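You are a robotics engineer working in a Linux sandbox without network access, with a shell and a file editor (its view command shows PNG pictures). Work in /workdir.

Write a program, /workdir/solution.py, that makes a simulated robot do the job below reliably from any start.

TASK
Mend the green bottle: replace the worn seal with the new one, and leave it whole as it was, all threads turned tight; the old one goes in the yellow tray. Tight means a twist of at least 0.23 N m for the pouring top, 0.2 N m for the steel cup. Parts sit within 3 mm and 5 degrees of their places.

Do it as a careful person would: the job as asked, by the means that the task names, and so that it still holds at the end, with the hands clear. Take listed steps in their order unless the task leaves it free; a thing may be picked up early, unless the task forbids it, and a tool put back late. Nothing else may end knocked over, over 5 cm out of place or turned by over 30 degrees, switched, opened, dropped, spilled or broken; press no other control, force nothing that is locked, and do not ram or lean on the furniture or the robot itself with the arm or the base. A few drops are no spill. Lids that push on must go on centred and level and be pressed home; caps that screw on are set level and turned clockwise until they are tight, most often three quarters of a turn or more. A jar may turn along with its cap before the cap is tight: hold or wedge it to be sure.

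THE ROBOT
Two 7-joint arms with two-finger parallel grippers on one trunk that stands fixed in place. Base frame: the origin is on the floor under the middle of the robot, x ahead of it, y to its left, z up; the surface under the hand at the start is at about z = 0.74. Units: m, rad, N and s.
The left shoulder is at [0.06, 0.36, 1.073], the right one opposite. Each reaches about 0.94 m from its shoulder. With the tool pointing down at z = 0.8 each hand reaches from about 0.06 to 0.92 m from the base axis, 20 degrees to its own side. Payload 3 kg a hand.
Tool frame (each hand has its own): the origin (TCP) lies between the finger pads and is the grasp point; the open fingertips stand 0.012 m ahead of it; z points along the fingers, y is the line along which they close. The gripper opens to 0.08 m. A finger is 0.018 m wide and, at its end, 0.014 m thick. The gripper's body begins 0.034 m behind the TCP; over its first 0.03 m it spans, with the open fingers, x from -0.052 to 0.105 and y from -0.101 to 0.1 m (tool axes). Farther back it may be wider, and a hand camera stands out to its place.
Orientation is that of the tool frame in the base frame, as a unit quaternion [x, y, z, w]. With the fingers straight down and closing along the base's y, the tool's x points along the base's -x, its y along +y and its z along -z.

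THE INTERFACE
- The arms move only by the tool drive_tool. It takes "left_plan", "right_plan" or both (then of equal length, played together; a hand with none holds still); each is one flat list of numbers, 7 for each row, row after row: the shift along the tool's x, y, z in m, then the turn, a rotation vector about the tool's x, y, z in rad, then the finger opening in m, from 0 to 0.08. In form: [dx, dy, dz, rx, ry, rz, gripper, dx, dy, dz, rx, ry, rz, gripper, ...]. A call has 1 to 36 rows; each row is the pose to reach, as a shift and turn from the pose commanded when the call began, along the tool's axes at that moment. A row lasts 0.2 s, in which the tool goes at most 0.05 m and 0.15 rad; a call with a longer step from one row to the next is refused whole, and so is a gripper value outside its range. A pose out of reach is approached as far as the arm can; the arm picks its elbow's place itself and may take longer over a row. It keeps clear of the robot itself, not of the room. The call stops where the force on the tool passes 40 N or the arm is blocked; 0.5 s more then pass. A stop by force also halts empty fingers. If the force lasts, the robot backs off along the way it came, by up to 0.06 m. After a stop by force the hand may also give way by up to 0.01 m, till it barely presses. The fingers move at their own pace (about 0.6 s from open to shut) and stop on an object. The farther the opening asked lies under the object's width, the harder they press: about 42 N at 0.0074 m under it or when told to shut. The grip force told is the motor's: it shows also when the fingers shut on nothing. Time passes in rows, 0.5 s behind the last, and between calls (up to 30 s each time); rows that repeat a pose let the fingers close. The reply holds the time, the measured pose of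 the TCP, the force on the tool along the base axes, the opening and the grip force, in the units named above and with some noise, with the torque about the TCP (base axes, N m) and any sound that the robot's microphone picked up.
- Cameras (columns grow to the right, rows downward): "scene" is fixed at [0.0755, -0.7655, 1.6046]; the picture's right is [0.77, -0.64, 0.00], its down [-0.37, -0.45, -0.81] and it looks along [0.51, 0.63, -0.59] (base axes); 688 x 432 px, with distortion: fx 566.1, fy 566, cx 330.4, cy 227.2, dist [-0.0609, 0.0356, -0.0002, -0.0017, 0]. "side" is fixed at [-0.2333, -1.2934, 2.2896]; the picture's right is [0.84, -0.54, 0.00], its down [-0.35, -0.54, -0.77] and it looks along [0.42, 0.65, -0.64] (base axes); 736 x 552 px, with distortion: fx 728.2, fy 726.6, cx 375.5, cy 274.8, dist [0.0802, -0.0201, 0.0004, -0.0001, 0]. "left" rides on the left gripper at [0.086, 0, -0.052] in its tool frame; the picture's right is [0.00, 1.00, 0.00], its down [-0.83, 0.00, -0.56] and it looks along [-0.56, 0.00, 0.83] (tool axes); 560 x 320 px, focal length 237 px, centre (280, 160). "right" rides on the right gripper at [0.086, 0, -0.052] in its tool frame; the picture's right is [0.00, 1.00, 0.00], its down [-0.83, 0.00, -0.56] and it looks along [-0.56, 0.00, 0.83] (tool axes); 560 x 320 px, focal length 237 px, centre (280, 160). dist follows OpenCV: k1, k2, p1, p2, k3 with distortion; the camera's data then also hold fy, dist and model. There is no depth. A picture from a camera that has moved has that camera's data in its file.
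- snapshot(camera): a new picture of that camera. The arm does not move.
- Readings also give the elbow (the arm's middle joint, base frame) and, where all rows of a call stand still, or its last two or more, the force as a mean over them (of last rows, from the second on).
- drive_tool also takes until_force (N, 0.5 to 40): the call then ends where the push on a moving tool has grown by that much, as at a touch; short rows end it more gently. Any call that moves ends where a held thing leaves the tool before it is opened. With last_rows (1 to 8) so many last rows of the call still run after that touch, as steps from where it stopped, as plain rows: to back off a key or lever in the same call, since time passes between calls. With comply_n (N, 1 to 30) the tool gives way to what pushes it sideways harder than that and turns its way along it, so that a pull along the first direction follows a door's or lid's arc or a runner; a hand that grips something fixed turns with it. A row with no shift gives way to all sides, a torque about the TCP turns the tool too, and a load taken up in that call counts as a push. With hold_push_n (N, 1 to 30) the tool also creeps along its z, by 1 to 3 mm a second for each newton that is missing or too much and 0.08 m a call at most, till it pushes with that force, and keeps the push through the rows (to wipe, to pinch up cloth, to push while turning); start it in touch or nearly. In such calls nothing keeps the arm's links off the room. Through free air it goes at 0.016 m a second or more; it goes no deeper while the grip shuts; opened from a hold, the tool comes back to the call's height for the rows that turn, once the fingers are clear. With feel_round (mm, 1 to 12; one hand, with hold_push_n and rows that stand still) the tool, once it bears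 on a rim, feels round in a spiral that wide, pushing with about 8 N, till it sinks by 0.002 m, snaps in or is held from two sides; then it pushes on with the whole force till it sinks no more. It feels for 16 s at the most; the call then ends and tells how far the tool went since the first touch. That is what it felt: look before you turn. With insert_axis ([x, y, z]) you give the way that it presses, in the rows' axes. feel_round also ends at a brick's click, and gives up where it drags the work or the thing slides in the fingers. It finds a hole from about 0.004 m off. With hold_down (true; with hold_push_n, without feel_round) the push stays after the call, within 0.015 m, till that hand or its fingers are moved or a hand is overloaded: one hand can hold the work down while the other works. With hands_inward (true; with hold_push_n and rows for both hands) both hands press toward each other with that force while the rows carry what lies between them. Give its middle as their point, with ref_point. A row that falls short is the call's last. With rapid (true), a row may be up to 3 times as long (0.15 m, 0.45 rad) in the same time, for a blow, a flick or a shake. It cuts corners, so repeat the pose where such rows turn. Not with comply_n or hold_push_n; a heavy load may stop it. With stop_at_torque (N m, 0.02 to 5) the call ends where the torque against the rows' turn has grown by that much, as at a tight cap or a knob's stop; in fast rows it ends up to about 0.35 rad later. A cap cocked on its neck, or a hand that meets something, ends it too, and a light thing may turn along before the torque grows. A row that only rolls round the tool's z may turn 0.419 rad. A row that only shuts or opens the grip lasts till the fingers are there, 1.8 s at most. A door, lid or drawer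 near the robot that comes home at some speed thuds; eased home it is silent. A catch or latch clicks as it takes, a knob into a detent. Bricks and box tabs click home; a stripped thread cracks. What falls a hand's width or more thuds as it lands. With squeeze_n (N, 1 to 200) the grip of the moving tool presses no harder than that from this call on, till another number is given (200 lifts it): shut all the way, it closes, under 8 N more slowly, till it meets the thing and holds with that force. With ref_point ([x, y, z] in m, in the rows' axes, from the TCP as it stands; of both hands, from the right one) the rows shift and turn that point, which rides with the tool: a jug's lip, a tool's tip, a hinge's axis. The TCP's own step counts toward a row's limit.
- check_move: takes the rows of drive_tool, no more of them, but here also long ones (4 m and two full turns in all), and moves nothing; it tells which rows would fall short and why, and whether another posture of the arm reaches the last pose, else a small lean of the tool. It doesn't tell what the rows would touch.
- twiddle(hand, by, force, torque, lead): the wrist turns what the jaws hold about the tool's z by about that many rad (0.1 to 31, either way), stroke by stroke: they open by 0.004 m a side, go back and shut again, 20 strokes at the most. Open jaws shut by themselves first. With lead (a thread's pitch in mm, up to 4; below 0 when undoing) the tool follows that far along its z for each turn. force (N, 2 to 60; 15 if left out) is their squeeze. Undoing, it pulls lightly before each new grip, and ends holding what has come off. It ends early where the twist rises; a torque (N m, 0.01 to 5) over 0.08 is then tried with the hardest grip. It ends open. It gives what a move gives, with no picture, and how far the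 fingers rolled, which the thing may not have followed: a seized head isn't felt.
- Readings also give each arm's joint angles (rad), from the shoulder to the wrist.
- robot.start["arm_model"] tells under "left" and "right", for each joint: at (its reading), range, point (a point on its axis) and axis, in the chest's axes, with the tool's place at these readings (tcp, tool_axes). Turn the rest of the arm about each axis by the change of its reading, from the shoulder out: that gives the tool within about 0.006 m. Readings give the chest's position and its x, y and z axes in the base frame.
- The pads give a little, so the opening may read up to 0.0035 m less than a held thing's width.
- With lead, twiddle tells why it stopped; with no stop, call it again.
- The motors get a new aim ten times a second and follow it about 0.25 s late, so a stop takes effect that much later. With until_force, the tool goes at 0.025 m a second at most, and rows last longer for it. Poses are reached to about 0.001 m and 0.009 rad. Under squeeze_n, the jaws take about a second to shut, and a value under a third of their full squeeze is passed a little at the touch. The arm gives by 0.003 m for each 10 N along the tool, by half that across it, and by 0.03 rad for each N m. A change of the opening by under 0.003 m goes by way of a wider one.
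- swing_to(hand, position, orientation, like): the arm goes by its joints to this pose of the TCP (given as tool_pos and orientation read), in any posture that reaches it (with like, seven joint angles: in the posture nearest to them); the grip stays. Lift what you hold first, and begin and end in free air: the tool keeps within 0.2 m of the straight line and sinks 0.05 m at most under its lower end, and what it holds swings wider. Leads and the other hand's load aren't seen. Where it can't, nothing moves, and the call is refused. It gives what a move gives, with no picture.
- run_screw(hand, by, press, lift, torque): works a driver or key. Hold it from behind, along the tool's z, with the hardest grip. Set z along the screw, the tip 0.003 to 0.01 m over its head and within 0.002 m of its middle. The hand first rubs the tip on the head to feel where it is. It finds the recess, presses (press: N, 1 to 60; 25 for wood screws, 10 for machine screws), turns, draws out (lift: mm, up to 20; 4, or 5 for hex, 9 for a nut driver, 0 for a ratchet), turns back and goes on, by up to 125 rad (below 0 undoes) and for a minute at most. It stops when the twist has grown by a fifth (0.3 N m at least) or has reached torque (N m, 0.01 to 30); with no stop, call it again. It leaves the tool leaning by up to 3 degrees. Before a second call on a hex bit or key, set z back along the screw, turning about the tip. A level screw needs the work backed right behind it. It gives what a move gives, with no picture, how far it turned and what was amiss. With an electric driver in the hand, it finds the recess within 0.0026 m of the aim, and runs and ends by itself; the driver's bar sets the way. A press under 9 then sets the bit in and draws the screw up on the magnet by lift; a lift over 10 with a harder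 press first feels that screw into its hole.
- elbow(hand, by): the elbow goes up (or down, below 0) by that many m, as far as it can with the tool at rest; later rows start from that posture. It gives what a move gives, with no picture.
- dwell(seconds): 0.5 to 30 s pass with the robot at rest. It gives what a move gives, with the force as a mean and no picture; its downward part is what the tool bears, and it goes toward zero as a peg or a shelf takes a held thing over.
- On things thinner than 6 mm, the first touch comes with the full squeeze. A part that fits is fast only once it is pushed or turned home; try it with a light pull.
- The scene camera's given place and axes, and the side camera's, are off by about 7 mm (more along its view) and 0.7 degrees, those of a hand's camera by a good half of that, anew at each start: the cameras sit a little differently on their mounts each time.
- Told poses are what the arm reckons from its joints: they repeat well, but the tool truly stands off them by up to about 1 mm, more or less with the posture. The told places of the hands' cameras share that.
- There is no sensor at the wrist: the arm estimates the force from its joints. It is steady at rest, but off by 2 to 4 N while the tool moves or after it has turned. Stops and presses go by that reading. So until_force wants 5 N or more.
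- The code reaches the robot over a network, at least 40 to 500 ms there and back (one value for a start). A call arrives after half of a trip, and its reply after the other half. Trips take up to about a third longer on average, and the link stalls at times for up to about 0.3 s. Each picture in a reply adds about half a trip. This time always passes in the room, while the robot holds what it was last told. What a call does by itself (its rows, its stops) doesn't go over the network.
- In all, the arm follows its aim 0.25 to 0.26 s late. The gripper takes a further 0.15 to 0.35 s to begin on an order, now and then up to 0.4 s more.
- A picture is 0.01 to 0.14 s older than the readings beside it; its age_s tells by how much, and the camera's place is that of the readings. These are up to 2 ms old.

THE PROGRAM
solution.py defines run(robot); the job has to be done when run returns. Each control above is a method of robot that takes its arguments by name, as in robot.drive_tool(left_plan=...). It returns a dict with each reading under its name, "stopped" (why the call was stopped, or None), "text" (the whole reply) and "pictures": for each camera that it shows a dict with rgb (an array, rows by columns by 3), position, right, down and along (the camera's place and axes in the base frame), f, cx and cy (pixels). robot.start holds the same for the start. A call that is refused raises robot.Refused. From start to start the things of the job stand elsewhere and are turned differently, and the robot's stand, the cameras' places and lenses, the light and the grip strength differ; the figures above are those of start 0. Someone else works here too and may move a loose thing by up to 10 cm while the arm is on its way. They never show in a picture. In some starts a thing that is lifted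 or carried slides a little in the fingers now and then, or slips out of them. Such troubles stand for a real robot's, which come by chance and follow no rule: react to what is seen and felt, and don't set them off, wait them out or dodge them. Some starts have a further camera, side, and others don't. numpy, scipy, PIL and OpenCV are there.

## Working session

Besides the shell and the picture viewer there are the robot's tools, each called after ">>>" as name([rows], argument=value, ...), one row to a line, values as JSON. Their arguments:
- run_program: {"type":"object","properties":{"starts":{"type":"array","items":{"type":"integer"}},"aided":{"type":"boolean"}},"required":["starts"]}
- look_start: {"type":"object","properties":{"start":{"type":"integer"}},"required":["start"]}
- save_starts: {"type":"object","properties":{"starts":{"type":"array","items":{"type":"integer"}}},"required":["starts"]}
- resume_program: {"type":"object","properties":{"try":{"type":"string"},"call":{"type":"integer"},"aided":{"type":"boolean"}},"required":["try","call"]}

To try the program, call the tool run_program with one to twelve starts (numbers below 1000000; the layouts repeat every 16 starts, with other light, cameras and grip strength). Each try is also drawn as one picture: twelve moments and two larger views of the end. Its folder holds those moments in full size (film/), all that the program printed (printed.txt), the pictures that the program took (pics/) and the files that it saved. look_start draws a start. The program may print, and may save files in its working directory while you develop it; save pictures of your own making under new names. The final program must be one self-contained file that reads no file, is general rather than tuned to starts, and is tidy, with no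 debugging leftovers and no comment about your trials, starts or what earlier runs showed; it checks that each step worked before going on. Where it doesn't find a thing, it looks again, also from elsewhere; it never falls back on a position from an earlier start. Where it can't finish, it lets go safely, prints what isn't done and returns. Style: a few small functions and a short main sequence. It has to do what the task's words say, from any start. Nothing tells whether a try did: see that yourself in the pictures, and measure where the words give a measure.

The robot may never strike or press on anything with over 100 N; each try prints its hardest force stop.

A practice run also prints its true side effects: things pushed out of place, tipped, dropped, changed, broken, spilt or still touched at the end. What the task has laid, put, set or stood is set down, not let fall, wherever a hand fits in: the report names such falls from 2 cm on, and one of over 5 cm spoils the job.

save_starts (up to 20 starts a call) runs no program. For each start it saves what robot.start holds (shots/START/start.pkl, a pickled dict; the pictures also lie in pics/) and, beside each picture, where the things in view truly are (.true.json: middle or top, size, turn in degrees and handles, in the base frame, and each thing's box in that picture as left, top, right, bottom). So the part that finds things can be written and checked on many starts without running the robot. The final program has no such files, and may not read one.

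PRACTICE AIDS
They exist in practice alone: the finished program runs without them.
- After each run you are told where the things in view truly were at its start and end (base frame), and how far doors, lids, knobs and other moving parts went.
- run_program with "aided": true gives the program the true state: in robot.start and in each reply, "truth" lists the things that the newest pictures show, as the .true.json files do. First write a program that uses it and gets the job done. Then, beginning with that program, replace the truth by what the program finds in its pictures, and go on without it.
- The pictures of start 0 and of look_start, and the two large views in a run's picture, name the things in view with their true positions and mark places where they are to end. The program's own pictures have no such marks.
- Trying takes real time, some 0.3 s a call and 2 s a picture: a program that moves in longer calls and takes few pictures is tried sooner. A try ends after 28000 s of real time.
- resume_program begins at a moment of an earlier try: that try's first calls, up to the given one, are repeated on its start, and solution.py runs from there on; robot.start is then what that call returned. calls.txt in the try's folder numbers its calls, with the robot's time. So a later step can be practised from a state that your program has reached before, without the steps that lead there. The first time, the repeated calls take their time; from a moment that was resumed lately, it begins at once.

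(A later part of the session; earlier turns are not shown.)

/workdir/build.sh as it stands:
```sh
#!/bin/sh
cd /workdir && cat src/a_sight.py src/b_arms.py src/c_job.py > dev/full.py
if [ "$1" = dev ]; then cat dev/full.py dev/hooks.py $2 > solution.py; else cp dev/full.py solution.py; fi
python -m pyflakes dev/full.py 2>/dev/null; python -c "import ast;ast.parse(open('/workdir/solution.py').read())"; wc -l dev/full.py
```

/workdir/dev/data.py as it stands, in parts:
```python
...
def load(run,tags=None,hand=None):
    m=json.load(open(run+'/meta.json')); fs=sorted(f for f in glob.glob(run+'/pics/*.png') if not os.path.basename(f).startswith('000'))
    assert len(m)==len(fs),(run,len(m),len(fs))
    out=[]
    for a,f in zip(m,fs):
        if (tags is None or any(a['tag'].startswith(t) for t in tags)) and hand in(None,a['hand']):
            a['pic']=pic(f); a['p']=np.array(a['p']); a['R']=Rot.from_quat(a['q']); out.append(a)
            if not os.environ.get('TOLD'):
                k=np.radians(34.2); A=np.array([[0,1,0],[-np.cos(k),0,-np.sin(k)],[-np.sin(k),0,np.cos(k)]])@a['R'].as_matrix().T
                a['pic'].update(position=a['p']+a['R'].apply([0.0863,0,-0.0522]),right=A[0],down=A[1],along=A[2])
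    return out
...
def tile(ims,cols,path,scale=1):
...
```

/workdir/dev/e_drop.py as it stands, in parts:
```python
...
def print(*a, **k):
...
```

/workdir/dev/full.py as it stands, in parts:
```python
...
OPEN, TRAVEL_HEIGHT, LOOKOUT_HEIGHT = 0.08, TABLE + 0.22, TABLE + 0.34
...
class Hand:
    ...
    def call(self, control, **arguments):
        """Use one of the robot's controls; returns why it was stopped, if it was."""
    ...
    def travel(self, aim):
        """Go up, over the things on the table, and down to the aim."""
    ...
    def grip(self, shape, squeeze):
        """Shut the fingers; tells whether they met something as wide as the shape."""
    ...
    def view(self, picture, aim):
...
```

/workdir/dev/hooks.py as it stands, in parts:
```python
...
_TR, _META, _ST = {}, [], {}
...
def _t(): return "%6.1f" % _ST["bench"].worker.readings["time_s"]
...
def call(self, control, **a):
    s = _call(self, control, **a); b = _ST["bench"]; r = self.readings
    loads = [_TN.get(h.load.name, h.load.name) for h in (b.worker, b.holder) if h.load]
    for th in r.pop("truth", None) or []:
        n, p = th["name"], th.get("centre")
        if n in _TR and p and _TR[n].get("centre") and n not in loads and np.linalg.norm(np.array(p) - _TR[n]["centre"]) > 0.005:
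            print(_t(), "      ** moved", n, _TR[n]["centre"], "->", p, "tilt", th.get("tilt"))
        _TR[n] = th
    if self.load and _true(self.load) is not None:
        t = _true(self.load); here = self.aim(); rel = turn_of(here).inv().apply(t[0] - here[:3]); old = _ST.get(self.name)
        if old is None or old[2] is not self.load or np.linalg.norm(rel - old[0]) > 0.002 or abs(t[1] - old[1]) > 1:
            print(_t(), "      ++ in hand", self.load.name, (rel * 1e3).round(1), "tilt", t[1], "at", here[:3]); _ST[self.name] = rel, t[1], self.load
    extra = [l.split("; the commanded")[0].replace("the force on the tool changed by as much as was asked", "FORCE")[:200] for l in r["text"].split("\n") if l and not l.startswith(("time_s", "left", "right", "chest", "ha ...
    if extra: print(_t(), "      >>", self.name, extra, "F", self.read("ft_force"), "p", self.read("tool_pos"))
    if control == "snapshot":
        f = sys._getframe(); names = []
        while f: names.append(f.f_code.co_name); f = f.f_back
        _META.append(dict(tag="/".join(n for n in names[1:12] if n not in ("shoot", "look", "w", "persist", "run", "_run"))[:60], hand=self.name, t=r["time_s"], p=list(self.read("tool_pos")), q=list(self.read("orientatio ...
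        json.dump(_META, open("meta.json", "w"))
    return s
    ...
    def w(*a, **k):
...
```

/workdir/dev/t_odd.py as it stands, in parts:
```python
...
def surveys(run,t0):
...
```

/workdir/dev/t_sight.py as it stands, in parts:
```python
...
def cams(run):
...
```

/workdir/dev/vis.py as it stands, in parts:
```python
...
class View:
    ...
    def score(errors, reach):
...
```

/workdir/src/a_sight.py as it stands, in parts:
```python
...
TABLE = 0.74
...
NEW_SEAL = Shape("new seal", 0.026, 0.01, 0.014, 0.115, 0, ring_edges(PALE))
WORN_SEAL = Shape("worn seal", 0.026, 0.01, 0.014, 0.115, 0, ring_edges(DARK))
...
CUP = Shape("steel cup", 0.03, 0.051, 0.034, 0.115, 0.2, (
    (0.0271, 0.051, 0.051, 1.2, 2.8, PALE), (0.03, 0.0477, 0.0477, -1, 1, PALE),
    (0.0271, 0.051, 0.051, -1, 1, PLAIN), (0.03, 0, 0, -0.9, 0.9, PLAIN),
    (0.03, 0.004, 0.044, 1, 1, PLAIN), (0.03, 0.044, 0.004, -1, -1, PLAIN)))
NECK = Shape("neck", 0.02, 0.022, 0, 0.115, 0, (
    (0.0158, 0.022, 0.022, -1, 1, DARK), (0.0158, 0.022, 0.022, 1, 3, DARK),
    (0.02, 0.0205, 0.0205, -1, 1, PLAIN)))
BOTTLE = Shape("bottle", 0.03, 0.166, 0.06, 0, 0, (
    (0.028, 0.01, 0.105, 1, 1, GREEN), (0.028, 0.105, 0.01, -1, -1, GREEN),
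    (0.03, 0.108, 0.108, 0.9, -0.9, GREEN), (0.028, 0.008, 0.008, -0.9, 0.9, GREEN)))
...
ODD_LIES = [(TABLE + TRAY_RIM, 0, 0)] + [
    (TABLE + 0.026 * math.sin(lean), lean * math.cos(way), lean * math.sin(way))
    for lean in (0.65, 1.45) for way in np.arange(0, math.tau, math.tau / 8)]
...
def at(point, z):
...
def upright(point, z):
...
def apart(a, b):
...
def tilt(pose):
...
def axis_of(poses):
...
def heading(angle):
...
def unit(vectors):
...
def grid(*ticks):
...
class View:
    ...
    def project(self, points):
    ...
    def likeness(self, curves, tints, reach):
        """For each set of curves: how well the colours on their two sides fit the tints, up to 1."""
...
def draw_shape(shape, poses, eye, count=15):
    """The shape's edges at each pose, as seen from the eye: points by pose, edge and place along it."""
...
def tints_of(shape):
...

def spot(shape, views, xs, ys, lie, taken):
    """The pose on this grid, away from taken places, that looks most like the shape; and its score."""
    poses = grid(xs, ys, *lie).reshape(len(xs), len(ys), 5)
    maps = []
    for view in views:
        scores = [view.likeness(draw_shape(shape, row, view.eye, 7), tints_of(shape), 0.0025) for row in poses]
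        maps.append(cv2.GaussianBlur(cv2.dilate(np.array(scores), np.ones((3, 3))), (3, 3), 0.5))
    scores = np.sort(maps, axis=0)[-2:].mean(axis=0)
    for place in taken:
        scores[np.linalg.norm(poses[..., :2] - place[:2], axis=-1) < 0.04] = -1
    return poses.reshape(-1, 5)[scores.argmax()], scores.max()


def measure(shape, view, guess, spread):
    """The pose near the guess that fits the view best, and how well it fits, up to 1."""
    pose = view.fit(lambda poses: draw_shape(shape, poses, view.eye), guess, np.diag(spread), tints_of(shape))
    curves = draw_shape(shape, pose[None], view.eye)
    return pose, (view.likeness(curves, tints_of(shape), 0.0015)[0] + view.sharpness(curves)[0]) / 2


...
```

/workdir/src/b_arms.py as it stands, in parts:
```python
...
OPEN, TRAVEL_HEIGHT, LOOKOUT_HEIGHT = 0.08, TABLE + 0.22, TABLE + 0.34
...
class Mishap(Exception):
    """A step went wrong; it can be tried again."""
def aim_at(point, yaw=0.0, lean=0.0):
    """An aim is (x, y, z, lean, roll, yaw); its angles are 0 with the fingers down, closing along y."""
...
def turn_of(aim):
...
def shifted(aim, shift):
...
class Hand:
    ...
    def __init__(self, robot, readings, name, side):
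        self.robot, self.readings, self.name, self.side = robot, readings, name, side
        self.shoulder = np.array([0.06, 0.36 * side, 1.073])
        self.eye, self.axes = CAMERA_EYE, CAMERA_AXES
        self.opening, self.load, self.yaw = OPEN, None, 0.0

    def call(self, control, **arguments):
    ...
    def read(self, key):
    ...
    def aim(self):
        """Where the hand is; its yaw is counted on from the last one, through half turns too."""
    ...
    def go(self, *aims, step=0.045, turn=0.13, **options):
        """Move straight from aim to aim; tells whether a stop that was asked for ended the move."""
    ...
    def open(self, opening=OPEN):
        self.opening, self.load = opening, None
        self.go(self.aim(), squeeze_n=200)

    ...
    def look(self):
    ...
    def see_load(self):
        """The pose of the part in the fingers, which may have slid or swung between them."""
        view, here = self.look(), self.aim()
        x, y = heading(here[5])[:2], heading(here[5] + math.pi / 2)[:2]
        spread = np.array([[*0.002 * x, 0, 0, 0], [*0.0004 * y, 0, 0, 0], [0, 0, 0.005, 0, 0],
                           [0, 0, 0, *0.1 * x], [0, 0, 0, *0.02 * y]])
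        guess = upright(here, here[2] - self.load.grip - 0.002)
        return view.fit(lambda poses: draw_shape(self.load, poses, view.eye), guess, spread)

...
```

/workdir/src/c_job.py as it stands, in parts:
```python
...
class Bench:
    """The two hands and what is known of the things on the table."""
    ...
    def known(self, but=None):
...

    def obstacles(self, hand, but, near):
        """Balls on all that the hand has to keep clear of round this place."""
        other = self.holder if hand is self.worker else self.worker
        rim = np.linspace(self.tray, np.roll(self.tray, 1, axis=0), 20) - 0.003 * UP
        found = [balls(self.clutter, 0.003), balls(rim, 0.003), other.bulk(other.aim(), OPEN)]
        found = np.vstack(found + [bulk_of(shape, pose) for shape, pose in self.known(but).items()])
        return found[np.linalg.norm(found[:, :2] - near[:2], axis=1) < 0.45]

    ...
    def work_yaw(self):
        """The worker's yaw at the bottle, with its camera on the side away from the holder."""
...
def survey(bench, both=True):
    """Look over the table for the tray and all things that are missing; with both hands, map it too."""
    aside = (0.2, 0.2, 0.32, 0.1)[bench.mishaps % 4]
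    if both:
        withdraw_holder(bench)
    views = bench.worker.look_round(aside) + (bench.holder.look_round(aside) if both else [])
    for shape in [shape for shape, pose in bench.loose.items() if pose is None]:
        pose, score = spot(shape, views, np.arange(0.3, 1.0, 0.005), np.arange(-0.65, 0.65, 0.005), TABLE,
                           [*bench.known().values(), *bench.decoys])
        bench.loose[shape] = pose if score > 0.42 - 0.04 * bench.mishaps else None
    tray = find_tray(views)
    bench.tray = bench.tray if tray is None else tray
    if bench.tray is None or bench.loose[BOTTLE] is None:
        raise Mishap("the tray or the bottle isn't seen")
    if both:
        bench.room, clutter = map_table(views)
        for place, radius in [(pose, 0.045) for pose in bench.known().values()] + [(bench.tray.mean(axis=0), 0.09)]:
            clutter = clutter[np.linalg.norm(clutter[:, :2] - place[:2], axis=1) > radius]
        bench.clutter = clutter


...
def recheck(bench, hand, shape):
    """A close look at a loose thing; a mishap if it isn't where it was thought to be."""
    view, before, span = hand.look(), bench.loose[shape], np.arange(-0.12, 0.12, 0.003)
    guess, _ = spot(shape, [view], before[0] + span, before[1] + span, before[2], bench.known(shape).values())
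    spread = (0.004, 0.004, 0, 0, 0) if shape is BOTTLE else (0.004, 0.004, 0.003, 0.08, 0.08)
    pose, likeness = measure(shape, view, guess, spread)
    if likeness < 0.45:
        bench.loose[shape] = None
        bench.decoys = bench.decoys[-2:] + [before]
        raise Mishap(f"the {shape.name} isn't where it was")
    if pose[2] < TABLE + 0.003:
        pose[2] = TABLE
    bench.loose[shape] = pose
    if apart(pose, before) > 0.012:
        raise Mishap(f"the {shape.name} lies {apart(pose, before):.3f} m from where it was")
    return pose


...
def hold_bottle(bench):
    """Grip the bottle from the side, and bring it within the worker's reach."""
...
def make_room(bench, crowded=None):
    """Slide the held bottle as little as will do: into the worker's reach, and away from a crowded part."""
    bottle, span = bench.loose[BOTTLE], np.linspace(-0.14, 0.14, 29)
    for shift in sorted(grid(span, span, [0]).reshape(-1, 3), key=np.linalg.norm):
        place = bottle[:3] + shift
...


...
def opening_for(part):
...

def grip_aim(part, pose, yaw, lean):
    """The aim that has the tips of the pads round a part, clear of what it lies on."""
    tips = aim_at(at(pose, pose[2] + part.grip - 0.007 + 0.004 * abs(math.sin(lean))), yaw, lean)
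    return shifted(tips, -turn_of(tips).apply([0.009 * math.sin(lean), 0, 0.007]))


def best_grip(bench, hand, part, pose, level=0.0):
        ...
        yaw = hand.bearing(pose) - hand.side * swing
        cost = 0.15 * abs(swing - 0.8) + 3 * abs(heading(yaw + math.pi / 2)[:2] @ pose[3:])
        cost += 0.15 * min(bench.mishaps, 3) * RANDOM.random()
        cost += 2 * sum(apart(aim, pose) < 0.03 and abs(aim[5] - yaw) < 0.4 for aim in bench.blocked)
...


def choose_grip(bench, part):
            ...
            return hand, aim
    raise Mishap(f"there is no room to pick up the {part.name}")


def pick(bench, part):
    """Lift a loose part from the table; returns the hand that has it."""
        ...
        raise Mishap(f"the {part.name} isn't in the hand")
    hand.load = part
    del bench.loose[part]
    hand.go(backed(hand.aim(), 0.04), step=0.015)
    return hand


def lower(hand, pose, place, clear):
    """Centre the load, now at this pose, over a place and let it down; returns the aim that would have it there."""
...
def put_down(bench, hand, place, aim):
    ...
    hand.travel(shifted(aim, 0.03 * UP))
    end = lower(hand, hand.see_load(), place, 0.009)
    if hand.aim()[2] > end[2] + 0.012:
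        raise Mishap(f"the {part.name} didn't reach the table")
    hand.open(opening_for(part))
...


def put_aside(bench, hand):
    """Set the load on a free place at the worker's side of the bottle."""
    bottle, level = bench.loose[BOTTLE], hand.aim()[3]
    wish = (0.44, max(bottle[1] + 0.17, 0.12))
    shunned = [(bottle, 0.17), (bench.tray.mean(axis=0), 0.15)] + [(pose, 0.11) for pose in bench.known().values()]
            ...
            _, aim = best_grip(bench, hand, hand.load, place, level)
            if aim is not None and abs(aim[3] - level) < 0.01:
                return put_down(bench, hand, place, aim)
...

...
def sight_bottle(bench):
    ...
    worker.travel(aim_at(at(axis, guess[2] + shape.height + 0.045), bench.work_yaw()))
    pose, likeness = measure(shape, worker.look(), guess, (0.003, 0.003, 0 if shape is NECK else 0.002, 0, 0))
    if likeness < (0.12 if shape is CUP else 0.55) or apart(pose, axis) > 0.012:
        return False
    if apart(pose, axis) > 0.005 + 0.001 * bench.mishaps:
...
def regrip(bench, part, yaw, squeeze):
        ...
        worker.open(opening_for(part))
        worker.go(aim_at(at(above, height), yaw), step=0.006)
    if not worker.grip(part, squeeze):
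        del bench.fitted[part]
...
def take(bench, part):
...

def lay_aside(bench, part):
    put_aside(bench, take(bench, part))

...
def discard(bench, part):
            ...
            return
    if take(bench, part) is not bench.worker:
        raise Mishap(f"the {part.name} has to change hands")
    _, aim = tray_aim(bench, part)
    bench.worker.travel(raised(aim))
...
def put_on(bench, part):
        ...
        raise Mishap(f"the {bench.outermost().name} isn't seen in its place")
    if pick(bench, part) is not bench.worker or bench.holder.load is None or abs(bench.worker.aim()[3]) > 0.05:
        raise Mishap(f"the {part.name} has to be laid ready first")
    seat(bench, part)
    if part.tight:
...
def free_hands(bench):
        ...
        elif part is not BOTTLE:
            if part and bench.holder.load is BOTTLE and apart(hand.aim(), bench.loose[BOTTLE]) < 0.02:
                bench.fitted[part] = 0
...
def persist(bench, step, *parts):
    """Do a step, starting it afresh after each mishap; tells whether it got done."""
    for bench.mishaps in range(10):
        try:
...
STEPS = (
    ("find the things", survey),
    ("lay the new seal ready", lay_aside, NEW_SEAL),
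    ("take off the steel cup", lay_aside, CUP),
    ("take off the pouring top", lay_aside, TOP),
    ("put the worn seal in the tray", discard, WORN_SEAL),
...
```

```bash
cd /workdir && sed -i "s/a\['tag'\].startswith(t)/a['tag'].removeprefix('call\/').startswith(t)/" dev/data.py && sed -i 's/("shoot", "look", "w",/("call", "shoot", "look", "w",/' dev/hooks.py && time OMP_NUM_THREADS=1 python dev/t_odd.py
```

```text
017_start50 3 views tilt 1 14s flat 0.55 d 19 | 0.65 t37 d322 m0.87/0.76; 0.57 t 0 d  9 m0.69/0.64; 0.55 t 0 d 19 m0.71/0.64; 0.51 t83 d221 m0.51/0.50; 0.50 t37 d  6 m0.69/0.64;
017_start52 3 views tilt 37 19s flat 0.32 d 92 | 0.60 t37 d 93 m0.89/0.87; 0.47 t37 d132 m0.65/0.65; 0.45 t83 d  3 m0.58/0.46; 0.44 t83 d451 m0.70/0.65; 0.42 t83 d243 m0.58/0.57;
017_start52 6 views tilt 37 25s flat 0.33 d507 | 0.78 t37 d100 m0.88/0.88; 0.57 t37 d367 m0.65/0.62; 0.53 t37 d432 m0.68/0.62; 0.51 t83 d258 m0.48/0.46; 0.46 t37 d132 m0.66/0.64;
017_start52 6 views tilt 37 31s flat 0.34 d 73 | 0.62 t37 d100 m0.89/0.87; 0.61 t37 d 59 m0.83/0.81; 0.53 t83 d368 m0.65/0.57; 0.52 t83 d446 m0.78/0.62; 0.51 t83 d210 m0.92/0.60;
017_start52 6 views tilt 37 29s flat 0.34 d106 | 0.63 t37 d 59 m0.85/0.79; 0.61 t37 d100 m0.86/0.86; 0.53 t83 d441 m0.77/0.75; 0.51 t83 d210 m0.91/0.61; 0.49 t83 d377 m0.66/0.63;
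017_start53 3 views tilt 90 12s flat 0.21 d160 | 0.38 t83 d 11 m0.60/0.59; 0.35 t 0 d  4 m0.59/0.58; 0.31 t37 d 14 m0.51/0.51; 0.30 t37 d  9 m0.59/0.58; 0.28 t37 d 11 m0.58/0.57;
017_start53 6 views tilt 90 29s flat 0.26 d110 | 0.38 t83 d  4 m0.59/0.58; 0.37 t37 d143 m0.44/0.41; 0.36 t 0 d  4 m0.57/0.56; 0.32 t83 d 11 m0.55/0.55; 0.32 t37 d135 m0.44/0.41;
017_start53 6 views tilt 90 27s flat 0.27 d308 | 0.35 t37 d  7 m0.64/0.56; 0.33 t83 d 11 m0.64/0.58; 0.32 t37 d235 m0.48/0.46; 0.31 t37 d203 m0.47/0.46; 0.30 t37 d478 m0.42/0.40;
017_start53 6 views tilt 90 28s flat 0.28 d308 | 0.34 t37 d  7 m0.57/0.56; 0.33 t37 d230 m0.47/0.46; 0.33 t83 d 11 m0.62/0.58; 0.31 t37 d203 m0.47/0.44; 0.31 t37 d478 m0.44/0.42;
017_start49 3 views tilt 0 13s flat 0.35 d190 | 0.63 t37 d179 m0.92/0.89; 0.51 t37 d554 m0.85/0.68; 0.44 t37 d100 m0.68/0.61; 0.41 t83 d525 m0.76/0.74; 0.41 t83 d460 m0.63/0.55;
017_start49 6 views tilt 0 28s flat 0.34 d190 | 0.64 t37 d180 m0.92/0.87; 0.62 t37 d485 m0.80/0.80; 0.61 t37 d222 m0.86/0.86; 0.55 t37 d461 m0.62/0.60; 0.49 t83 d339 m0.58/0.44;
017_start48 3 views tilt 180 15s flat 0.66 d  4 | 0.66 t 0 d  4 m0.79/0.75; 0.62 t 0 d 13 m0.78/0.67; 0.55 t37 d176 m0.78/0.77; 0.54 t83 d187 m0.65/0.64; 0.45 t83 d 13 m0.79/0.66;
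017_start53 3 views tilt 0 12s flat 0.58 d  1 | 0.58 t 0 d  1 m0.67/0.58; 0.55 t 0 d 19 m0.65/0.56; 0.47 t83 d265 m0.50/0.49; 0.45 t37 d440 m0.74/0.59; 0.43 t37 d108 m0.66/0.62;
016_start40 6 views tilt 0 26s flat 0.43 d 14 | 0.51 t37 d389 m0.53/0.48; 0.49 t37 d424 m0.51/0.49; 0.45 t83 d350 m0.52/0.50; 0.44 t 0 d 11 m0.67/0.64; 0.43 t 0 d 14 m0.65/0.63;
real	3m40.033s
user	6m40.303s
sys	0m2.466s
```

```bash
cd /workdir && cat > /tmp/c.py <<'E'
import sys; sys.path.insert(0,'/workdir/dev')
from t_odd import *
def draw(v,img,sh,p,col):
    px=v.project(S.draw_shape(sh,p[None],v.eye))[0][0]
    for c in px[:4]: cv2.polylines(img,[np.int32((c+0.5)*3*16-8)],False,col,1,cv2.LINE_AA,4)
ims=[]
for run,t0,name,sh in [('017_start52',414,'worn seal',S.WORN_SEAL),('017_start50',394,'worn seal',S.WORN_SEAL),('017_start53',363,'new seal',S.NEW_SEAL)]:
    c,ss=surveys('/workdir/runs/'+run,t0); m=ss[0]; V=[view(a,c) for a in m]; T=m[-1]['truth']; true=np.array(T[name]['centre'])
    taken=[np.array(t['centre']) for n,t in T.items() if n in('steel cup','pouring top','new seal','worn seal','vacuum bottle') and n!=name]
    span=np.arange(-0.15,0.15,0.005)
    r=sorted([S.spot(sh,V,true[0]+span,true[1]+span,lie,taken) for lie in [(S.TABLE,0,0)]+S.ODD_LIES],key=lambda r:-r[1])
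    for a,v in list(zip(m,V))[1:]:
        img=cv2.resize(a['pic']['rgb'],None,fx=3,fy=3,interpolation=cv2.INTER_CUBIC)
        draw(v,img,sh,r[0][0],(255,0,0)); draw(v,img,sh,r[1][0],(0,255,255))
        q=np.int32(v.project(true)[0]*3); x=np.clip(q[0]-330,0,1680-660); y=np.clip(q[1]-210,0,960-420); ims.append(img[y:y+420,x:x+660])
tile(ims,2,'/tmp/z.png')
E
OMP_NUM_THREADS=1 python /tmp/c.py
```

```text
(no output)
```

View /tmp/z.png

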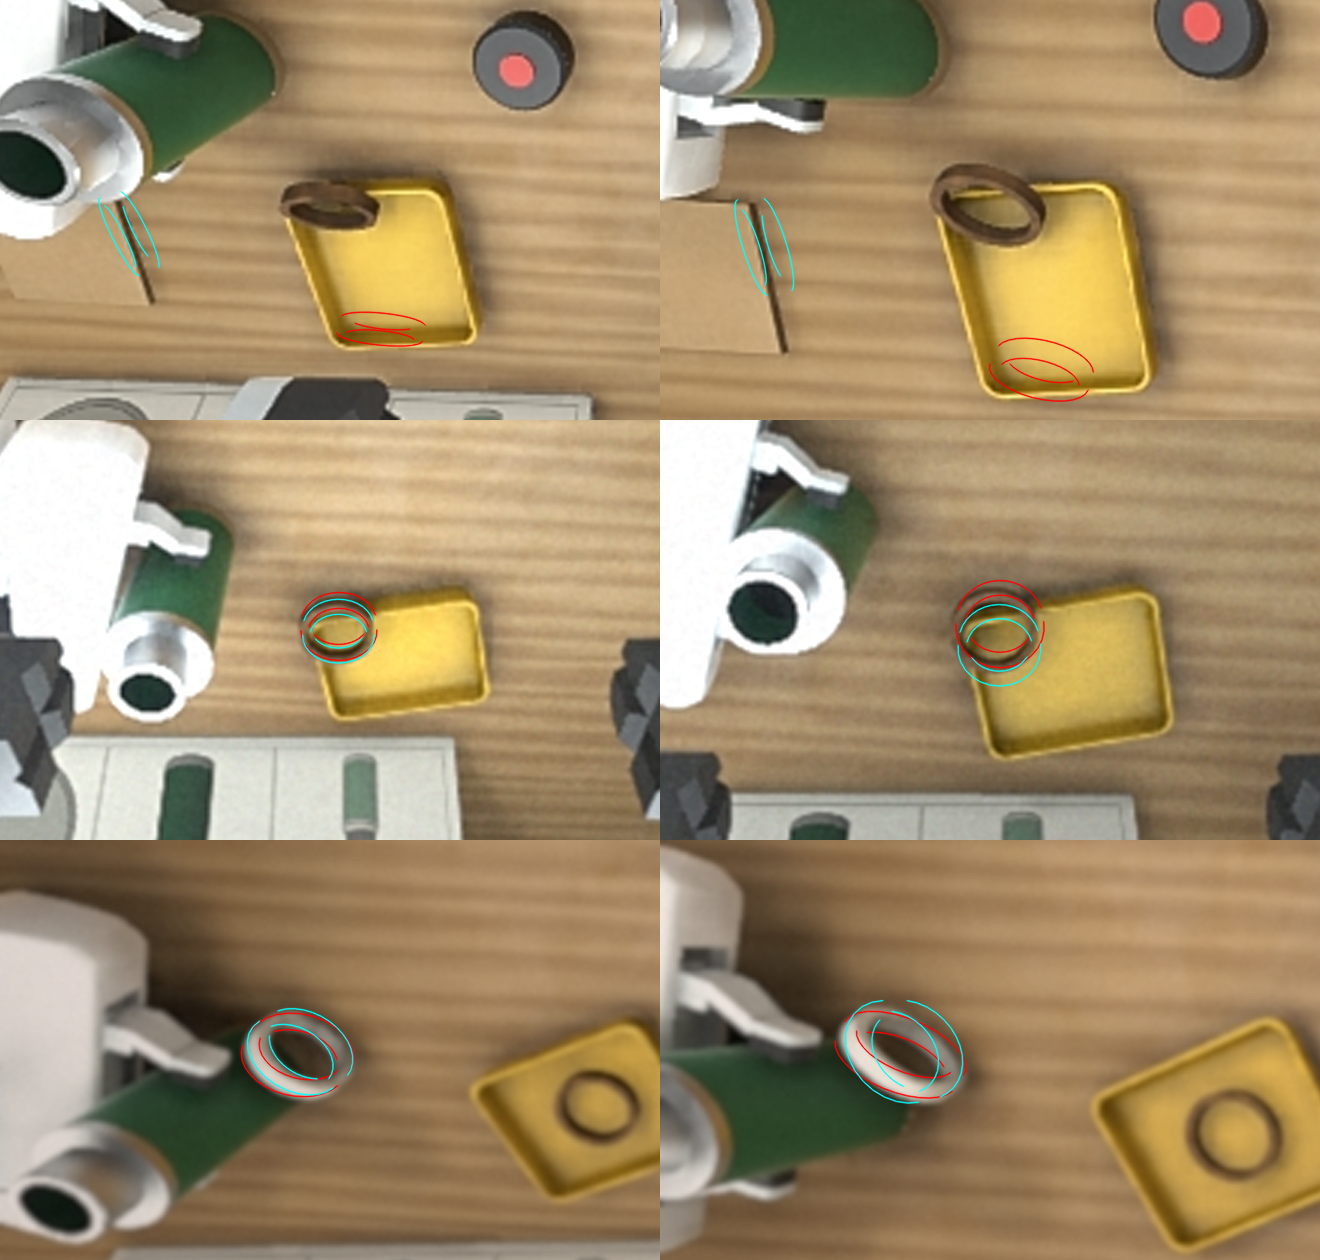

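```bash
cd /workdir && python - <<'E'
def sub(path,a,b,n=1):
    s=open(path).read(); assert s.count(a)==n,(path,a,s.count(a)); open(path,'w').write(s.replace(a,b))
A,B,C='src/a_sight.py','src/b_arms.py','src/c_job.py'
s=open(A).read()
i=s.index('def spot('); j=s.index('def measure(')
s=s[:i]+'''def spot(shape, views, xs, ys, lie, taken):
    """The pose on this grid, away from taken places, that looks most like the shape; and its score."""
    poses = grid(xs, ys, *lie).reshape(len(xs), len(ys), 5)
    maps = []
    for view in views:
        scores = np.array([view.likeness(draw_shape(shape, row, view.eye, 7), tints_of(shape), 0.0025)
                           for row in poses])
        if tilt(poses[0, 0]) > 20:      # seen edge-on, a ring would fit any line
            scores *= unit(view.eye - poses[..., :3]) @ axis_of(poses[0, 0]) > 0.55
        maps.append(cv2.GaussianBlur(cv2.dilate(scores, np.ones((3, 3))), (3, 3), 0.5))
    scores = np.sort(maps, axis=0)[-2:].mean(axis=0)
    for place in taken:
        scores[np.linalg.norm(poses[..., :2] - place[:2], axis=-1) < 0.04] = -1
    return poses.reshape(-1, 5)[scores.argmax()], scores.max()


'''+s[j:]
open(A,'w').write(s)
E
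./build.sh dev dev/e_drop.py; time OMP_NUM_THREADS=1 python dev/t_odd.py
cat > dev/t_odd2.py <<'E'
import sys,glob,time; sys.path.insert(0,'/workdir/dev')
from t_sight import *
SH={'new seal':S.NEW_SEAL,'worn seal':S.WORN_SEAL}
def job(run):
    c=cams(run); out=[]
    for a in load(run,['recheck']):
        if 'hold_bottle' in a['tag']: continue
        T={n:np.array(t['centre']) for n,t in a['truth'].items() if n in('steel cup','pouring top','new seal','worn seal','vacuum bottle') and t['centre']}
        n=min([k for k in T if k!='vacuum bottle'],key=lambda n:S.apart(T[n],a['p']))
        if n not in SH or S.apart(T[n],a['p'])>0.12: continue
        v=view(a,c); span=np.arange(-0.12,0.12,0.003); sh=SH[n]; t=time.time()
        r=sorted([S.spot(sh,[v],T[n][0]+span,T[n][1]+span,lie,[p for k,p in T.items() if k!=n]) for lie in [(S.TABLE,0,0)]+S.ODD_LIES],key=lambda r:-r[1])
        ms=[S.measure(sh,v,p,(0.004,0.004,0.004,0.12,0.12)) for p,_ in r[:4]]; b=int(np.argmax([m[1] for m in ms]))
        f=lambda k:"%.2f t%2.0f->m%.2f t%2.0f e%4.1f"%(r[k][1],S.tilt(r[k][0]),ms[k][1],S.tilt(ms[k][0]),np.linalg.norm(ms[k][0][:3]+0.005*S.axis_of(ms[k][0])-T[n])*1e3)
        out.append("%s %4.0f %s tilt %3s h%.2f %.1fs | first %s | best %d %s"%(run[-2:],a['t'],n[:4],a['truth'][n]['tilt'],a['p'][2]-0.74,time.time()-t,f(0),b,f(b)))
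    return out
if __name__=='__main__':
    with Pool(2) as P:
        for r in P.imap(job,sorted(glob.glob(sys.argv[1]))): print("\n".join(r),flush=True)
E
OMP_NUM_THREADS=1 python dev/t_odd2.py '/workdir/runs/017_*'
```

```text
963 dev/full.py
017_start50 3 views tilt 1 13s flat 0.55 d 19 | 0.57 t 0 d  9 m0.69/0.64; 0.55 t 0 d 19 m0.69/0.65; 0.50 t37 d  6 m0.69/0.64; 0.49 t83 d  6 m0.70/0.68; 0.44 t37 d  7 m0.69/0.64;
017_start52 3 views tilt 37 12s flat 0.32 d 92 | 0.34 t37 d  8 m0.62/0.56; 0.34 t 0 d 68 m0.87/0.86; 0.33 t83 d  2 m0.58/0.44; 0.32 t 0 d 92 m0.87/0.84; 0.31 t83 d480 m0.51/0.38;
017_start52 6 views tilt 37 27s flat 0.33 d507 | 0.59 t37 d  3 m0.90/0.74; 0.39 t37 d  3 m0.73/0.71; 0.35 t 0 d 14 m0.73/0.66; 0.35 t83 d  5 m0.67/0.61; 0.34 t37 d  9 m0.74/0.57;
017_start52 6 views tilt 37 33s flat 0.34 d 73 | 0.43 t 0 d 43 m0.63/0.59; 0.42 t83 d  5 m0.72/0.43; 0.39 t83 d410 m0.67/0.63; 0.34 t83 d 47 m0.86/0.45; 0.34 t 0 d 73 m0.88/0.76;
017_start52 6 views tilt 37 30s flat 0.34 d106 | 0.44 t83 d  2 m0.66/0.46; 0.43 t 0 d 43 m0.68/0.52; 0.39 t83 d415 m0.64/0.62; 0.34 t 0 d106 m0.89/0.86; 0.34 t37 d 13 m0.77/0.74;
017_start53 3 views tilt 90 13s flat 0.21 d160 | 0.38 t83 d 11 m0.60/0.59; 0.35 t 0 d  4 m0.59/0.58; 0.28 t37 d 11 m0.58/0.57; 0.26 t37 d 11 m0.59/0.58; 0.26 t37 d 11 m0.58/0.57;
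017_start53 6 views tilt 90 29s flat 0.26 d110 | 0.37 t83 d  8 m0.58/0.58; 0.36 t 0 d  4 m0.57/0.56; 0.31 t37 d  9 m0.57/0.56; 0.28 t37 d 14 m0.56/0.56; 0.27 t83 d147 m0.40/0.34;
017_start53 6 views tilt 90 33s flat 0.27 d308 | 0.33 t83 d 11 m0.64/0.58; 0.29 t83 d207 m0.40/0.37; 0.27 t 0 d308 m0.36/0.35; 0.25 t37 d126 m0.38/0.26; 0.23 t37 d123 m0.37/0.33;
017_start53 6 views tilt 90 27s flat 0.28 d308 | 0.33 t83 d 11 m0.63/0.58; 0.30 t83 d207 m0.40/0.37; 0.28 t 0 d308 m0.39/0.36; 0.23 t37 d123 m0.36/0.32; 0.23 t37 d121 m0.36/0.33;
017_start49 3 views tilt 0 13s flat 0.35 d190 | 0.37 t37 d165 m0.54/0.22; 0.35 t 0 d185 m0.91/0.46; 0.35 t 0 d190 m0.91/0.87; 0.33 t83 d293 m0.44/0.40; 0.32 t83 d490 m0.61/0.53;
017_start49 6 views tilt 0 25s flat 0.34 d190 | 0.35 t 0 d186 m0.92/0.87; 0.34 t 0 d190 m0.92/0.78; 0.34 t83 d298 m0.54/0.43; 0.31 t37 d 52 m0.40/0.38; 0.31 t37 d193 m0.86/0.85;
017_start48 3 views tilt 180 12s flat 0.66 d  4 | 0.66 t 0 d  4 m0.79/0.75; 0.62 t 0 d 13 m0.78/0.67; 0.43 t83 d 13 m0.79/0.69; 0.42 t37 d  9 m0.78/0.68; 0.42 t37 d  9 m0.79/0.70;
017_start53 3 views tilt 0 12s flat 0.58 d  1 | 0.58 t 0 d  1 m0.67/0.58; 0.55 t 0 d 19 m0.65/0.56; 0.38 t83 d 17 m0.64/0.56; 0.33 t37 d  5 m0.67/0.55; 0.33 t37 d 10 m0.66/0.56;
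016_start40 6 views tilt 0 25s flat 0.43 d 14 | 0.44 t 0 d 11 m0.66/0.64; 0.43 t 0 d 14 m0.65/0.63; 0.36 t37 d  4 m0.64/0.64; 0.36 t37 d  4 m0.64/0.63; 0.28 t83 d  8 m0.66/0.64;
48   44 new  tilt  12 h0.08 3.0s | first 0.69 t 0->m0.89 t12 e 1.0 | best 2 0.40 t37->m0.89 t12 e 1.1
48   46 new  tilt  12 h0.05 3.1s | first 0.63 t 0->m0.88 t12 e 1.1 | best 0 0.63 t 0->m0.88 t12 e 1.1
48  109 new  tilt 180 h0.08 3.0s | first 0.89 t 0->m0.82 t 0 e 0.6 | best 1 0.40 t37->m0.82 t 0 e 1.0
48  112 new  tilt 180 h0.04 3.1s | first 0.74 t 0->m0.79 t 0 e 0.5 | best 3 0.36 t37->m0.79 t 0 e 0.3
48  130 new  tilt 180 h0.08 3.0s | first 0.78 t 0->m0.78 t 0 e 0.7 | best 0 0.78 t 0->m0.78 t 0 e 0.7
48  336 worn tilt 180 h0.08 2.5s | first 0.82 t 0->m0.68 t 1 e 0.7 | best 0 0.82 t 0->m0.68 t 1 e 0.7
48  339 worn tilt 180 h0.04 2.1s | first 0.85 t 0->m0.69 t 1 e 0.5 | best 0 0.85 t 0->m0.69 t 1 e 0.5
48  362 worn tilt 180 h0.09 1.9s | first 0.88 t 0->m0.87 t 1 e 0.7 | best 0 0.88 t 0->m0.87 t 1 e 0.7
48  373 new  tilt 180 h0.08 2.0s | first 0.85 t 0->m0.83 t 2 e 1.1 | best 0 0.85 t 0->m0.83 t 2 e 1.1
48  375 new  tilt 180 h0.04 2.4s | first 0.85 t 0->m0.86 t 1 e 0.6 | best 0 0.85 t 0->m0.86 t 1 e 0.6
49   54 new  tilt   0 h0.08 2.0s | first 0.80 t 0->m0.73 t 2 e 2.3 | best 3 0.37 t37->m0.74 t 1 e 1.1
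49   57 new  tilt   0 h0.04 1.9s | first 0.79 t 0->m0.78 t 1 e 0.4 | best 3 0.34 t37->m0.78 t 1 e 0.3
49  132 new  tilt   0 h0.09 1.9s | first 0.86 t 0->m0.76 t 4 e 3.1 | best 3 0.48 t37->m0.76 t 7 e 1.9
49  135 new  tilt   0 h0.04 1.9s | first 0.85 t 0->m0.82 t 1 e 0.4 | best 0 0.85 t 0->m0.82 t 1 e 0.4
49  160 new  tilt   0 h0.08 1.9s | first 0.94 t 0->m0.84 t 4 e 3.5 | best 0 0.94 t 0->m0.84 t 4 e 3.5
50   53 new  tilt   0 h0.08 2.5s | first 0.76 t37->m0.73 t12 e 3.8 | best 1 0.75 t37->m0.75 t 8 e 2.5
50   56 new  tilt   0 h0.04 2.7s | first 0.91 t 0->m0.87 t 1 e 0.3 | best 0 0.91 t 0->m0.87 t 1 e 0.3
50  130 new  tilt   0 h0.09 2.7s | first 0.96 t 0->m0.87 t 1 e 0.2 | best 0 0.96 t 0->m0.87 t 1 e 0.2
50  133 new  tilt   0 h0.04 2.6s | first 0.96 t 0->m0.89 t 1 e 0.5 | best 0 0.96 t 0->m0.89 t 1 e 0.5
50  153 new  tilt   0 h0.09 2.6s | first 0.93 t 0->m0.85 t 1 e 1.1 | best 0 0.93 t 0->m0.85 t 1 e 1.1
50  425 worn tilt   1 h0.08 1.8s | first 0.65 t83->m0.58 t75 e15.2 | best 3 0.57 t 0->m0.59 t 9 e18.0
50  428 worn tilt   1 h0.05 1.8s | first 0.68 t83->m0.50 t72 e 7.5 | best 1 0.59 t 0->m0.58 t 1 e 1.5
50  442 worn tilt   0 h0.09 2.1s | first 0.70 t 0->m0.62 t10 e19.0 | best 0 0.70 t 0->m0.62 t10 e19.0
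50  446 worn tilt   0 h0.05 1.9s | first 0.61 t83->m0.50 t73 e 7.0 | best 1 0.61 t 0->m0.56 t 1 e 0.5
51   50 new  tilt   0 h0.08 1.8s | first 0.92 t 0->m0.83 t 1 e 0.6 | best 2 0.45 t37->m0.83 t 1 e 1.1
51   54 new  tilt   0 h0.04 1.8s | first 0.89 t 0->m0.85 t 0 e 0.9 | best 0 0.89 t 0->m0.85 t 0 e 0.9
51   76 new  tilt   0 h0.08 1.8s | first 0.98 t 0->m0.87 t 2 e 1.2 | best 3 0.43 t37->m0.87 t 2 e 1.3
51  312 worn tilt   0 h0.22 1.7s | first 0.79 t 0->m0.68 t 6 e 1.6 | best 0 0.79 t 0->m0.68 t 6 e 1.6
51  318 worn tilt   0 h0.09 1.8s | first 0.95 t 0->m0.87 t 2 e 1.6 | best 0 0.95 t 0->m0.87 t 2 e 1.6
51  322 worn tilt   0 h0.04 1.9s | first 0.96 t 0->m0.89 t 1 e 0.8 | best 0 0.96 t 0->m0.89 t 1 e 0.8
51  346 worn tilt   0 h0.08 1.7s | first 0.94 t 0->m0.88 t 2 e 2.0 | best 2 0.61 t37->m0.88 t 1 e 1.3
51  360 new  tilt   0 h0.08 1.8s | first 0.94 t 0->m0.79 t 3 e 1.3 | best 2 0.46 t37->m0.80 t 2 e 1.6
51  364 new  tilt   0 h0.04 1.8s | first 0.92 t 0->m0.84 t 1 e 0.4 | best 1 0.44 t37->m0.84 t 1 e 0.4
52   49 new  tilt   0 h0.09 1.8s | first 0.90 t 0->m0.82 t 1 e 1.3 | best 0 0.90 t 0->m0.82 t 1 e 1.3
52   52 new  tilt   0 h0.04 1.7s | first 0.86 t 0->m0.83 t 0 e 1.2 | best 2 0.38 t37->m0.83 t 0 e 1.0
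52  117 new  tilt   0 h0.08 1.7s | first 0.94 t 0->m0.85 t 1 e 0.6 | best 3 0.45 t37->m0.85 t 0 e 0.7
52  120 new  tilt   0 h0.04 1.7s | first 0.95 t 0->m0.88 t 0 e 0.5 | best 0 0.95 t 0->m0.88 t 0 e 0.5
52  139 new  tilt   0 h0.08 1.7s | first 0.91 t 0->m0.84 t 1 e 0.9 | best 0 0.91 t 0->m0.84 t 1 e 0.9
52  564 worn tilt  37 h0.09 1.7s | first 0.60 t37->m0.56 t38 e 1.5 | best 0 0.60 t37->m0.56 t38 e 1.5
52  616 worn tilt  37 h0.08 1.8s | first 0.54 t37->m0.54 t34 e 5.3 | best 2 0.52 t37->m0.59 t37 e 0.1
53   43 new  tilt   0 h0.09 1.8s | first 0.96 t 0->m0.89 t 1 e 0.9 | best 2 0.47 t37->m0.89 t 2 e 1.2
53   46 new  tilt   0 h0.04 1.7s | first 0.96 t 0->m0.91 t 1 e 0.7 | best 2 0.43 t37->m0.91 t 1 e 0.8
53   65 new  tilt   0 h0.08 1.7s | first 0.99 t 0->m0.89 t 1 e 0.9 | best 3 0.43 t37->m0.90 t 1 e 1.1
53  310 worn tilt   0 h0.08 1.7s | first 0.87 t 0->m0.62 t10 e 3.1 | best 1 0.44 t83->m0.65 t79 e12.9
53  312 worn tilt   0 h0.04 1.7s | first 0.86 t 0->m0.64 t 1 e 0.9 | best 0 0.86 t 0->m0.64 t 1 e 0.9
53  338 worn tilt   0 h0.08 1.7s | first 0.98 t 0->m0.83 t 1 e 0.7 | best 0 0.98 t 0->m0.83 t 1 e 0.7
53  350 new  tilt   0 h0.08 1.6s | first 0.93 t 0->m0.79 t 2 e 0.9 | best 0 0.93 t 0->m0.79 t 2 e 0.9
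53  352 new  tilt   0 h0.04 1.8s | first 0.90 t 0->m0.83 t 1 e 1.2 | best 1 0.38 t37->m0.83 t 1 e 1.1
53  602 worn tilt   0 h0.08 1.7s | first 0.95 t 0->m0.82 t 1 e 1.0 | best 0 0.95 t 0->m0.82 t 1 e 1.0
53  686 new  tilt  90 h0.09 1.7s | first 0.59 t83->m0.68 t90 e 0.7 | best 0 0.59 t83->m0.68 t90 e 0.7
53  722 new  tilt  90 h0.11 1.6s | first 0.38 t37->m0.47 t45 e 6.6 | best 1 0.30 t83->m0.48 t90 e 9.3
53  772 worn tilt   0 h0.08 1.7s | first 0.38 t37->m0.25 t37 e41.8 | best 0 0.38 t37->m0.25 t37 e41.8
53  857 worn tilt   0 h0.08 1.6s | first 0.83 t 0->m0.80 t 1 e 1.5 | best 0 0.83 t 0->m0.80 t 1 e 1.5
53  926 worn tilt   0 h0.08 1.7s | first 0.94 t 0->m0.84 t 2 e 1.1 | best 0 0.94 t 0->m0.84 t 2 e 1.1
real	3m34.820s
user	6m35.230s
sys	0m1.959s
```

```bash
cd /workdir && python - <<'E'
def sub(path,a,b,n=1):
    s=open(path).read(); assert s.count(a)==n,(path,a,s.count(a)); open(path,'w').write(s.replace(a,b))
A,B,C='src/a_sight.py','src/b_arms.py','src/c_job.py'
sub(B,"        self.opening, self.load, self.yaw = OPEN, None, 0.0\n",
      "        self.opening, self.yaw = OPEN, 0.0\n        self.load, self.level = None, 0.0       # what it holds, and the lean at which that is level\n")
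sub(B,"        self.opening, self.load = opening, None\n","        self.opening, self.load, self.level = opening, None, 0.0\n")
sub(B,"        guess = upright(here, here[2] - self.load.grip - 0.002)\n",
      "        guess = np.array([*here[:2], here[2] - self.load.grip - 0.002, *(self.level - here[3]) * x])\n")
sub(C,'''        pose, score = spot(shape, views, np.arange(0.3, 1.0, 0.005), np.arange(-0.65, 0.65, 0.005), TABLE,
                           [*bench.known().values(), *bench.decoys])
        bench.loose[shape] = pose if score > 0.42 - 0.04 * bench.mishaps else None
''','''        lies = [(TABLE, 0, 0)] + (ODD_LIES if bench.mishaps and shape in (NEW_SEAL, WORN_SEAL) else [])
        xs, ys = np.arange(0.3, 1.0, 0.005), np.arange(-0.65, 0.65, 0.005)
        spots = [spot(shape, views, xs, ys, lie, [*bench.known().values(), *bench.decoys]) for lie in lies]
        pose, score = max(spots, key=lambda found: found[1])
        bench.loose[shape] = pose if score > (0.3 if both else 0.45) else None
''')
sub(C,'''    guess, _ = spot(shape, [view], before[0] + span, before[1] + span, before[2], bench.known(shape).values())
    spread = (0.004, 0.004, 0, 0, 0) if shape is BOTTLE else (0.004, 0.004, 0.003, 0.08, 0.08)
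    pose, likeness = measure(shape, view, guess, spread)
    if likeness < 0.45:
        bench.loose[shape] = None
        bench.decoys = bench.decoys[-2:] + [before]
        raise Mishap(f"the {shape.name} isn't where it was")
    if pose[2] < TABLE + 0.003:
        pose[2] = TABLE
''','''    guess, _ = spot(shape, [view], before[0] + span, before[1] + span, before[2:], bench.known(shape).values())
    spread = (0.004, 0.004, 0, 0, 0) if shape is BOTTLE else (0.004, 0.004, 0.003, 0.08, 0.08)
    pose, fit = measure(shape, view, guess, spread)
    if fit < 0.42:
        bench.forget(shape)
        raise Mishap(f"the {shape.name} isn't where it was")
    if pose[2] < TABLE + 0.003:
        pose[2:] = TABLE, 0, 0
''')
sub(C,'''    def obstacles(self, hand, but, near):
''','''    def forget(self, shape):
        self.decoys, self.loose[shape] = self.decoys[-2:] + [self.loose[shape]], None

    def obstacles(self, hand, but, near):
''')
sub(C,"key=np.linalg.norm):","key=lambda shift: np.linalg.norm(shift) + 0.6 * shift[0]):")
sub(C,'''def grip_aim(part, pose, yaw, lean):
    """The aim that has the tips of the pads round a part, clear of what it lies on."""
    tips = aim_at(at(pose, pose[2] + part.grip - 0.007 + 0.004 * abs(math.sin(lean))), yaw, lean)
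    return shifted(tips, -turn_of(tips).apply([0.009 * math.sin(lean), 0, 0.007]))
''','''def lean_against(pose, yaw, lean):
    """How far fingers of this yaw and lean are off the axis of a part."""
    return lean + pose[3:] @ heading(yaw)[:2]


def grip_aim(part, pose, yaw, lean):
    """The aim that has the tips of the pads round a part, clear of what it lies on."""
    off = math.sin(lean_against(pose, yaw, lean))
    tips = aim_at(pose[:3] + (part.grip - 0.007 + 0.004 * abs(off)) * axis_of(pose), yaw, lean)
    return shifted(tips, -turn_of(tips).apply([0.009 * off, 0, 0.007]))
''')
sub(C,"        cost = 0.15 * abs(swing - 0.8) + 3 * abs(heading(yaw + math.pi / 2)[:2] @ pose[3:])\n",
      "        facing = -np.linalg.norm(pose[3:]) * heading(yaw)[:2]\n        cost = 0.15 * abs(swing - 0.8) + 2 * np.linalg.norm(pose[3:] - facing)\n")
sub(C,'''    raise Mishap(f"there is no room to pick up the {part.name}")
''','''    bench.forget(part)
    raise Mishap(f"there is no room to pick up the {part.name}")
''')
sub(C,'''    hand.load = part
    del bench.loose[part]
''','''    hand.load, hand.level = part, lean_against(bench.loose.pop(part), aim[5], aim[3])
''')
sub(C,'''    end = lower(hand, hand.see_load(), place, 0.009)
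    if hand.aim()[2] > end[2] + 0.012:
''','''    pose = hand.see_load()
    clear = 0.009 + part.radius * math.sin(math.radians(tilt(pose)))
    end = lower(hand, pose, place, clear)
    if hand.aim()[2] > end[2] + clear + 0.003:
''')
sub(C,"    bottle, level = bench.loose[BOTTLE], hand.aim()[3]\n","    bottle, level = bench.loose[BOTTLE], np.clip(hand.level, -0.66, 0.42)\n")
sub(C,'''    pose, likeness = measure(shape, worker.look(), guess, (0.003, 0.003, 0 if shape is NECK else 0.002, 0, 0))
    if likeness < (0.12 if shape is CUP else 0.55) or apart(pose, axis) > 0.012:
''','''    pose, fit = measure(shape, worker.look(), guess, (0.003, 0.003, 0 if shape is NECK else 0.002, 0, 0))
    if fit < (0.35 if shape is CUP else 0.55) or apart(pose, axis) > 0.012:
''')
sub(C,"        worker.go(aim_at(at(above, height), yaw), step=0.006)\n","        worker.go(aim_at(at(above, height), yaw), step=0.005, until_force=12)\n")
sub(C,"apart(hand.aim(), bench.loose[BOTTLE]) < 0.02:","apart(hand.aim(), bench.loose[BOTTLE]) < 0.1:")
sub(C,"for bench.mishaps in range(10):","for bench.mishaps in range(12):")
sub(C,'''    if take(bench, part) is not bench.worker:
        raise Mishap(f"the {part.name} has to change hands")
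''','''    take_level(bench, part)
''')
sub(C,'''    if pick(bench, part) is not bench.worker or bench.holder.load is None or abs(bench.worker.aim()[3]) > 0.05:
        raise Mishap(f"the {part.name} has to be laid ready first")
''','''    take_level(bench, part)
    if bench.holder.load is None:
        raise Mishap("the bottle has to be held again")
''')
sub(C,'''def lay_aside(bench, part):
''','''def take_level(bench, part):
    if take(bench, part) is not bench.worker or abs(bench.worker.level) > 0.15:
        raise Mishap(f"the {part.name} has to be laid ready first")


def lay_aside(bench, part):
''')
E
grep -n "def put_down" -A16 src/c_job.py
```

```text
283:def put_down(bench, hand, place, aim):
284-    part = hand.load
285-    hand.travel(shifted(aim, 0.03 * UP))
286-    pose = hand.see_load()
287-    clear = 0.009 + part.radius * math.sin(math.radians(tilt(pose)))
288-    end = lower(hand, pose, place, clear)
289-    if hand.aim()[2] > end[2] + clear + 0.003:
290-        raise Mishap(f"the {part.name} didn't reach the table")
291-    hand.open(opening_for(part))
292-    bench.loose[part] = place
293-    hand.go(backed(hand.aim(), 0.07), step=0.02)
294-    recheck(bench, hand, part)
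295-
296-
297-def put_aside(bench, hand):
298-    """Set the load on a free place at the worker's side of the bottle."""
299-    bottle, level = bench.loose[BOTTLE], np.clip(hand.level, -0.66, 0.42)
```

```bash
cd /workdir && sed -i 's/if aim is not None and abs(aim\[3\] - level) < 0.01:/if aim is not None and abs(aim[3] - level) < 0.01 + 0.05 * bench.mishaps:/' src/c_job.py && cat > dev/quiet.py <<'E'

_real_print, _LOG = print, open("log.txt", "w")
def print(*a, **k):
    _real_print(*a, file=_LOG, flush=True)
    s = " ".join(str(x) for x in a)
    if any(w in s for w in ("DROP", "RESULT", "Not done", "bears", "mended")): _real_print(s[:150], flush=True)
E
cat > dev/e_odd.py <<'E'

import random as _rnd
def run(robot):
    bench = Bench(robot); w = bench.worker
    rng = _rnd.Random(str(robot.start["pictures"]["left"]["rgb"][5, :9]))
    for _, *step in STEPS[:4]:
        if not persist(bench, *step): return
    def drop(bench, part, where):
        hold_bottle(bench); take_level(bench, part); w.travel(where())
        w.open(opening_for(part)); w.call("dwell", seconds=1.5); w.grip(part, 20); w.load = part
        print(_t(), "DROP", part.name, "at", w.aim()[:3], "->", _TR[part.name].get("centre"), "tilt", _TR[part.name].get("tilt"))
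    def over_rim():
        k = rng.randrange(4); s = rng.random(); p = bench.tray[k] * s + bench.tray[k - 1] * (1 - s)
        p = p + unit(p - bench.tray.mean(0)) * rng.uniform(-0.018, 0.012)
        return aim_at(at(p, TRAVEL_HEIGHT), w.aim()[5])
    def over_neck():
        return aim_at(at(bench.loose[BOTTLE][:3] + rng.uniform(0.003, 0.03) * heading(rng.uniform(0, 6.3)), rng.uniform(0.905, 0.96)), bench.work_yaw())
    for part, where, step in [(WORN_SEAL, over_rim, discard)] * 3 + [(NEW_SEAL, over_neck, put_on)] * 3:
        if not persist(bench, lambda b, p: drop(b, p, where), part): return
        first = [True]
        def again(b, p):
            if first: first.pop(); raise Mishap("forced")
            step(b, p)
        ok = persist(bench, again, part)
        print(_t(), "RESULT", ok, bench.mishaps, _TR[part.name].get("centre"), _TR[part.name].get("tilt"))
        if not ok and part is NEW_SEAL: break
        if not ok: bench.loose[part] = None; persist(bench, free_hands); return
    persist(bench, stand_clear)
E
./build.sh dev "dev/quiet.py dev/e_odd.py"
```

```text
982 dev/full.py
```

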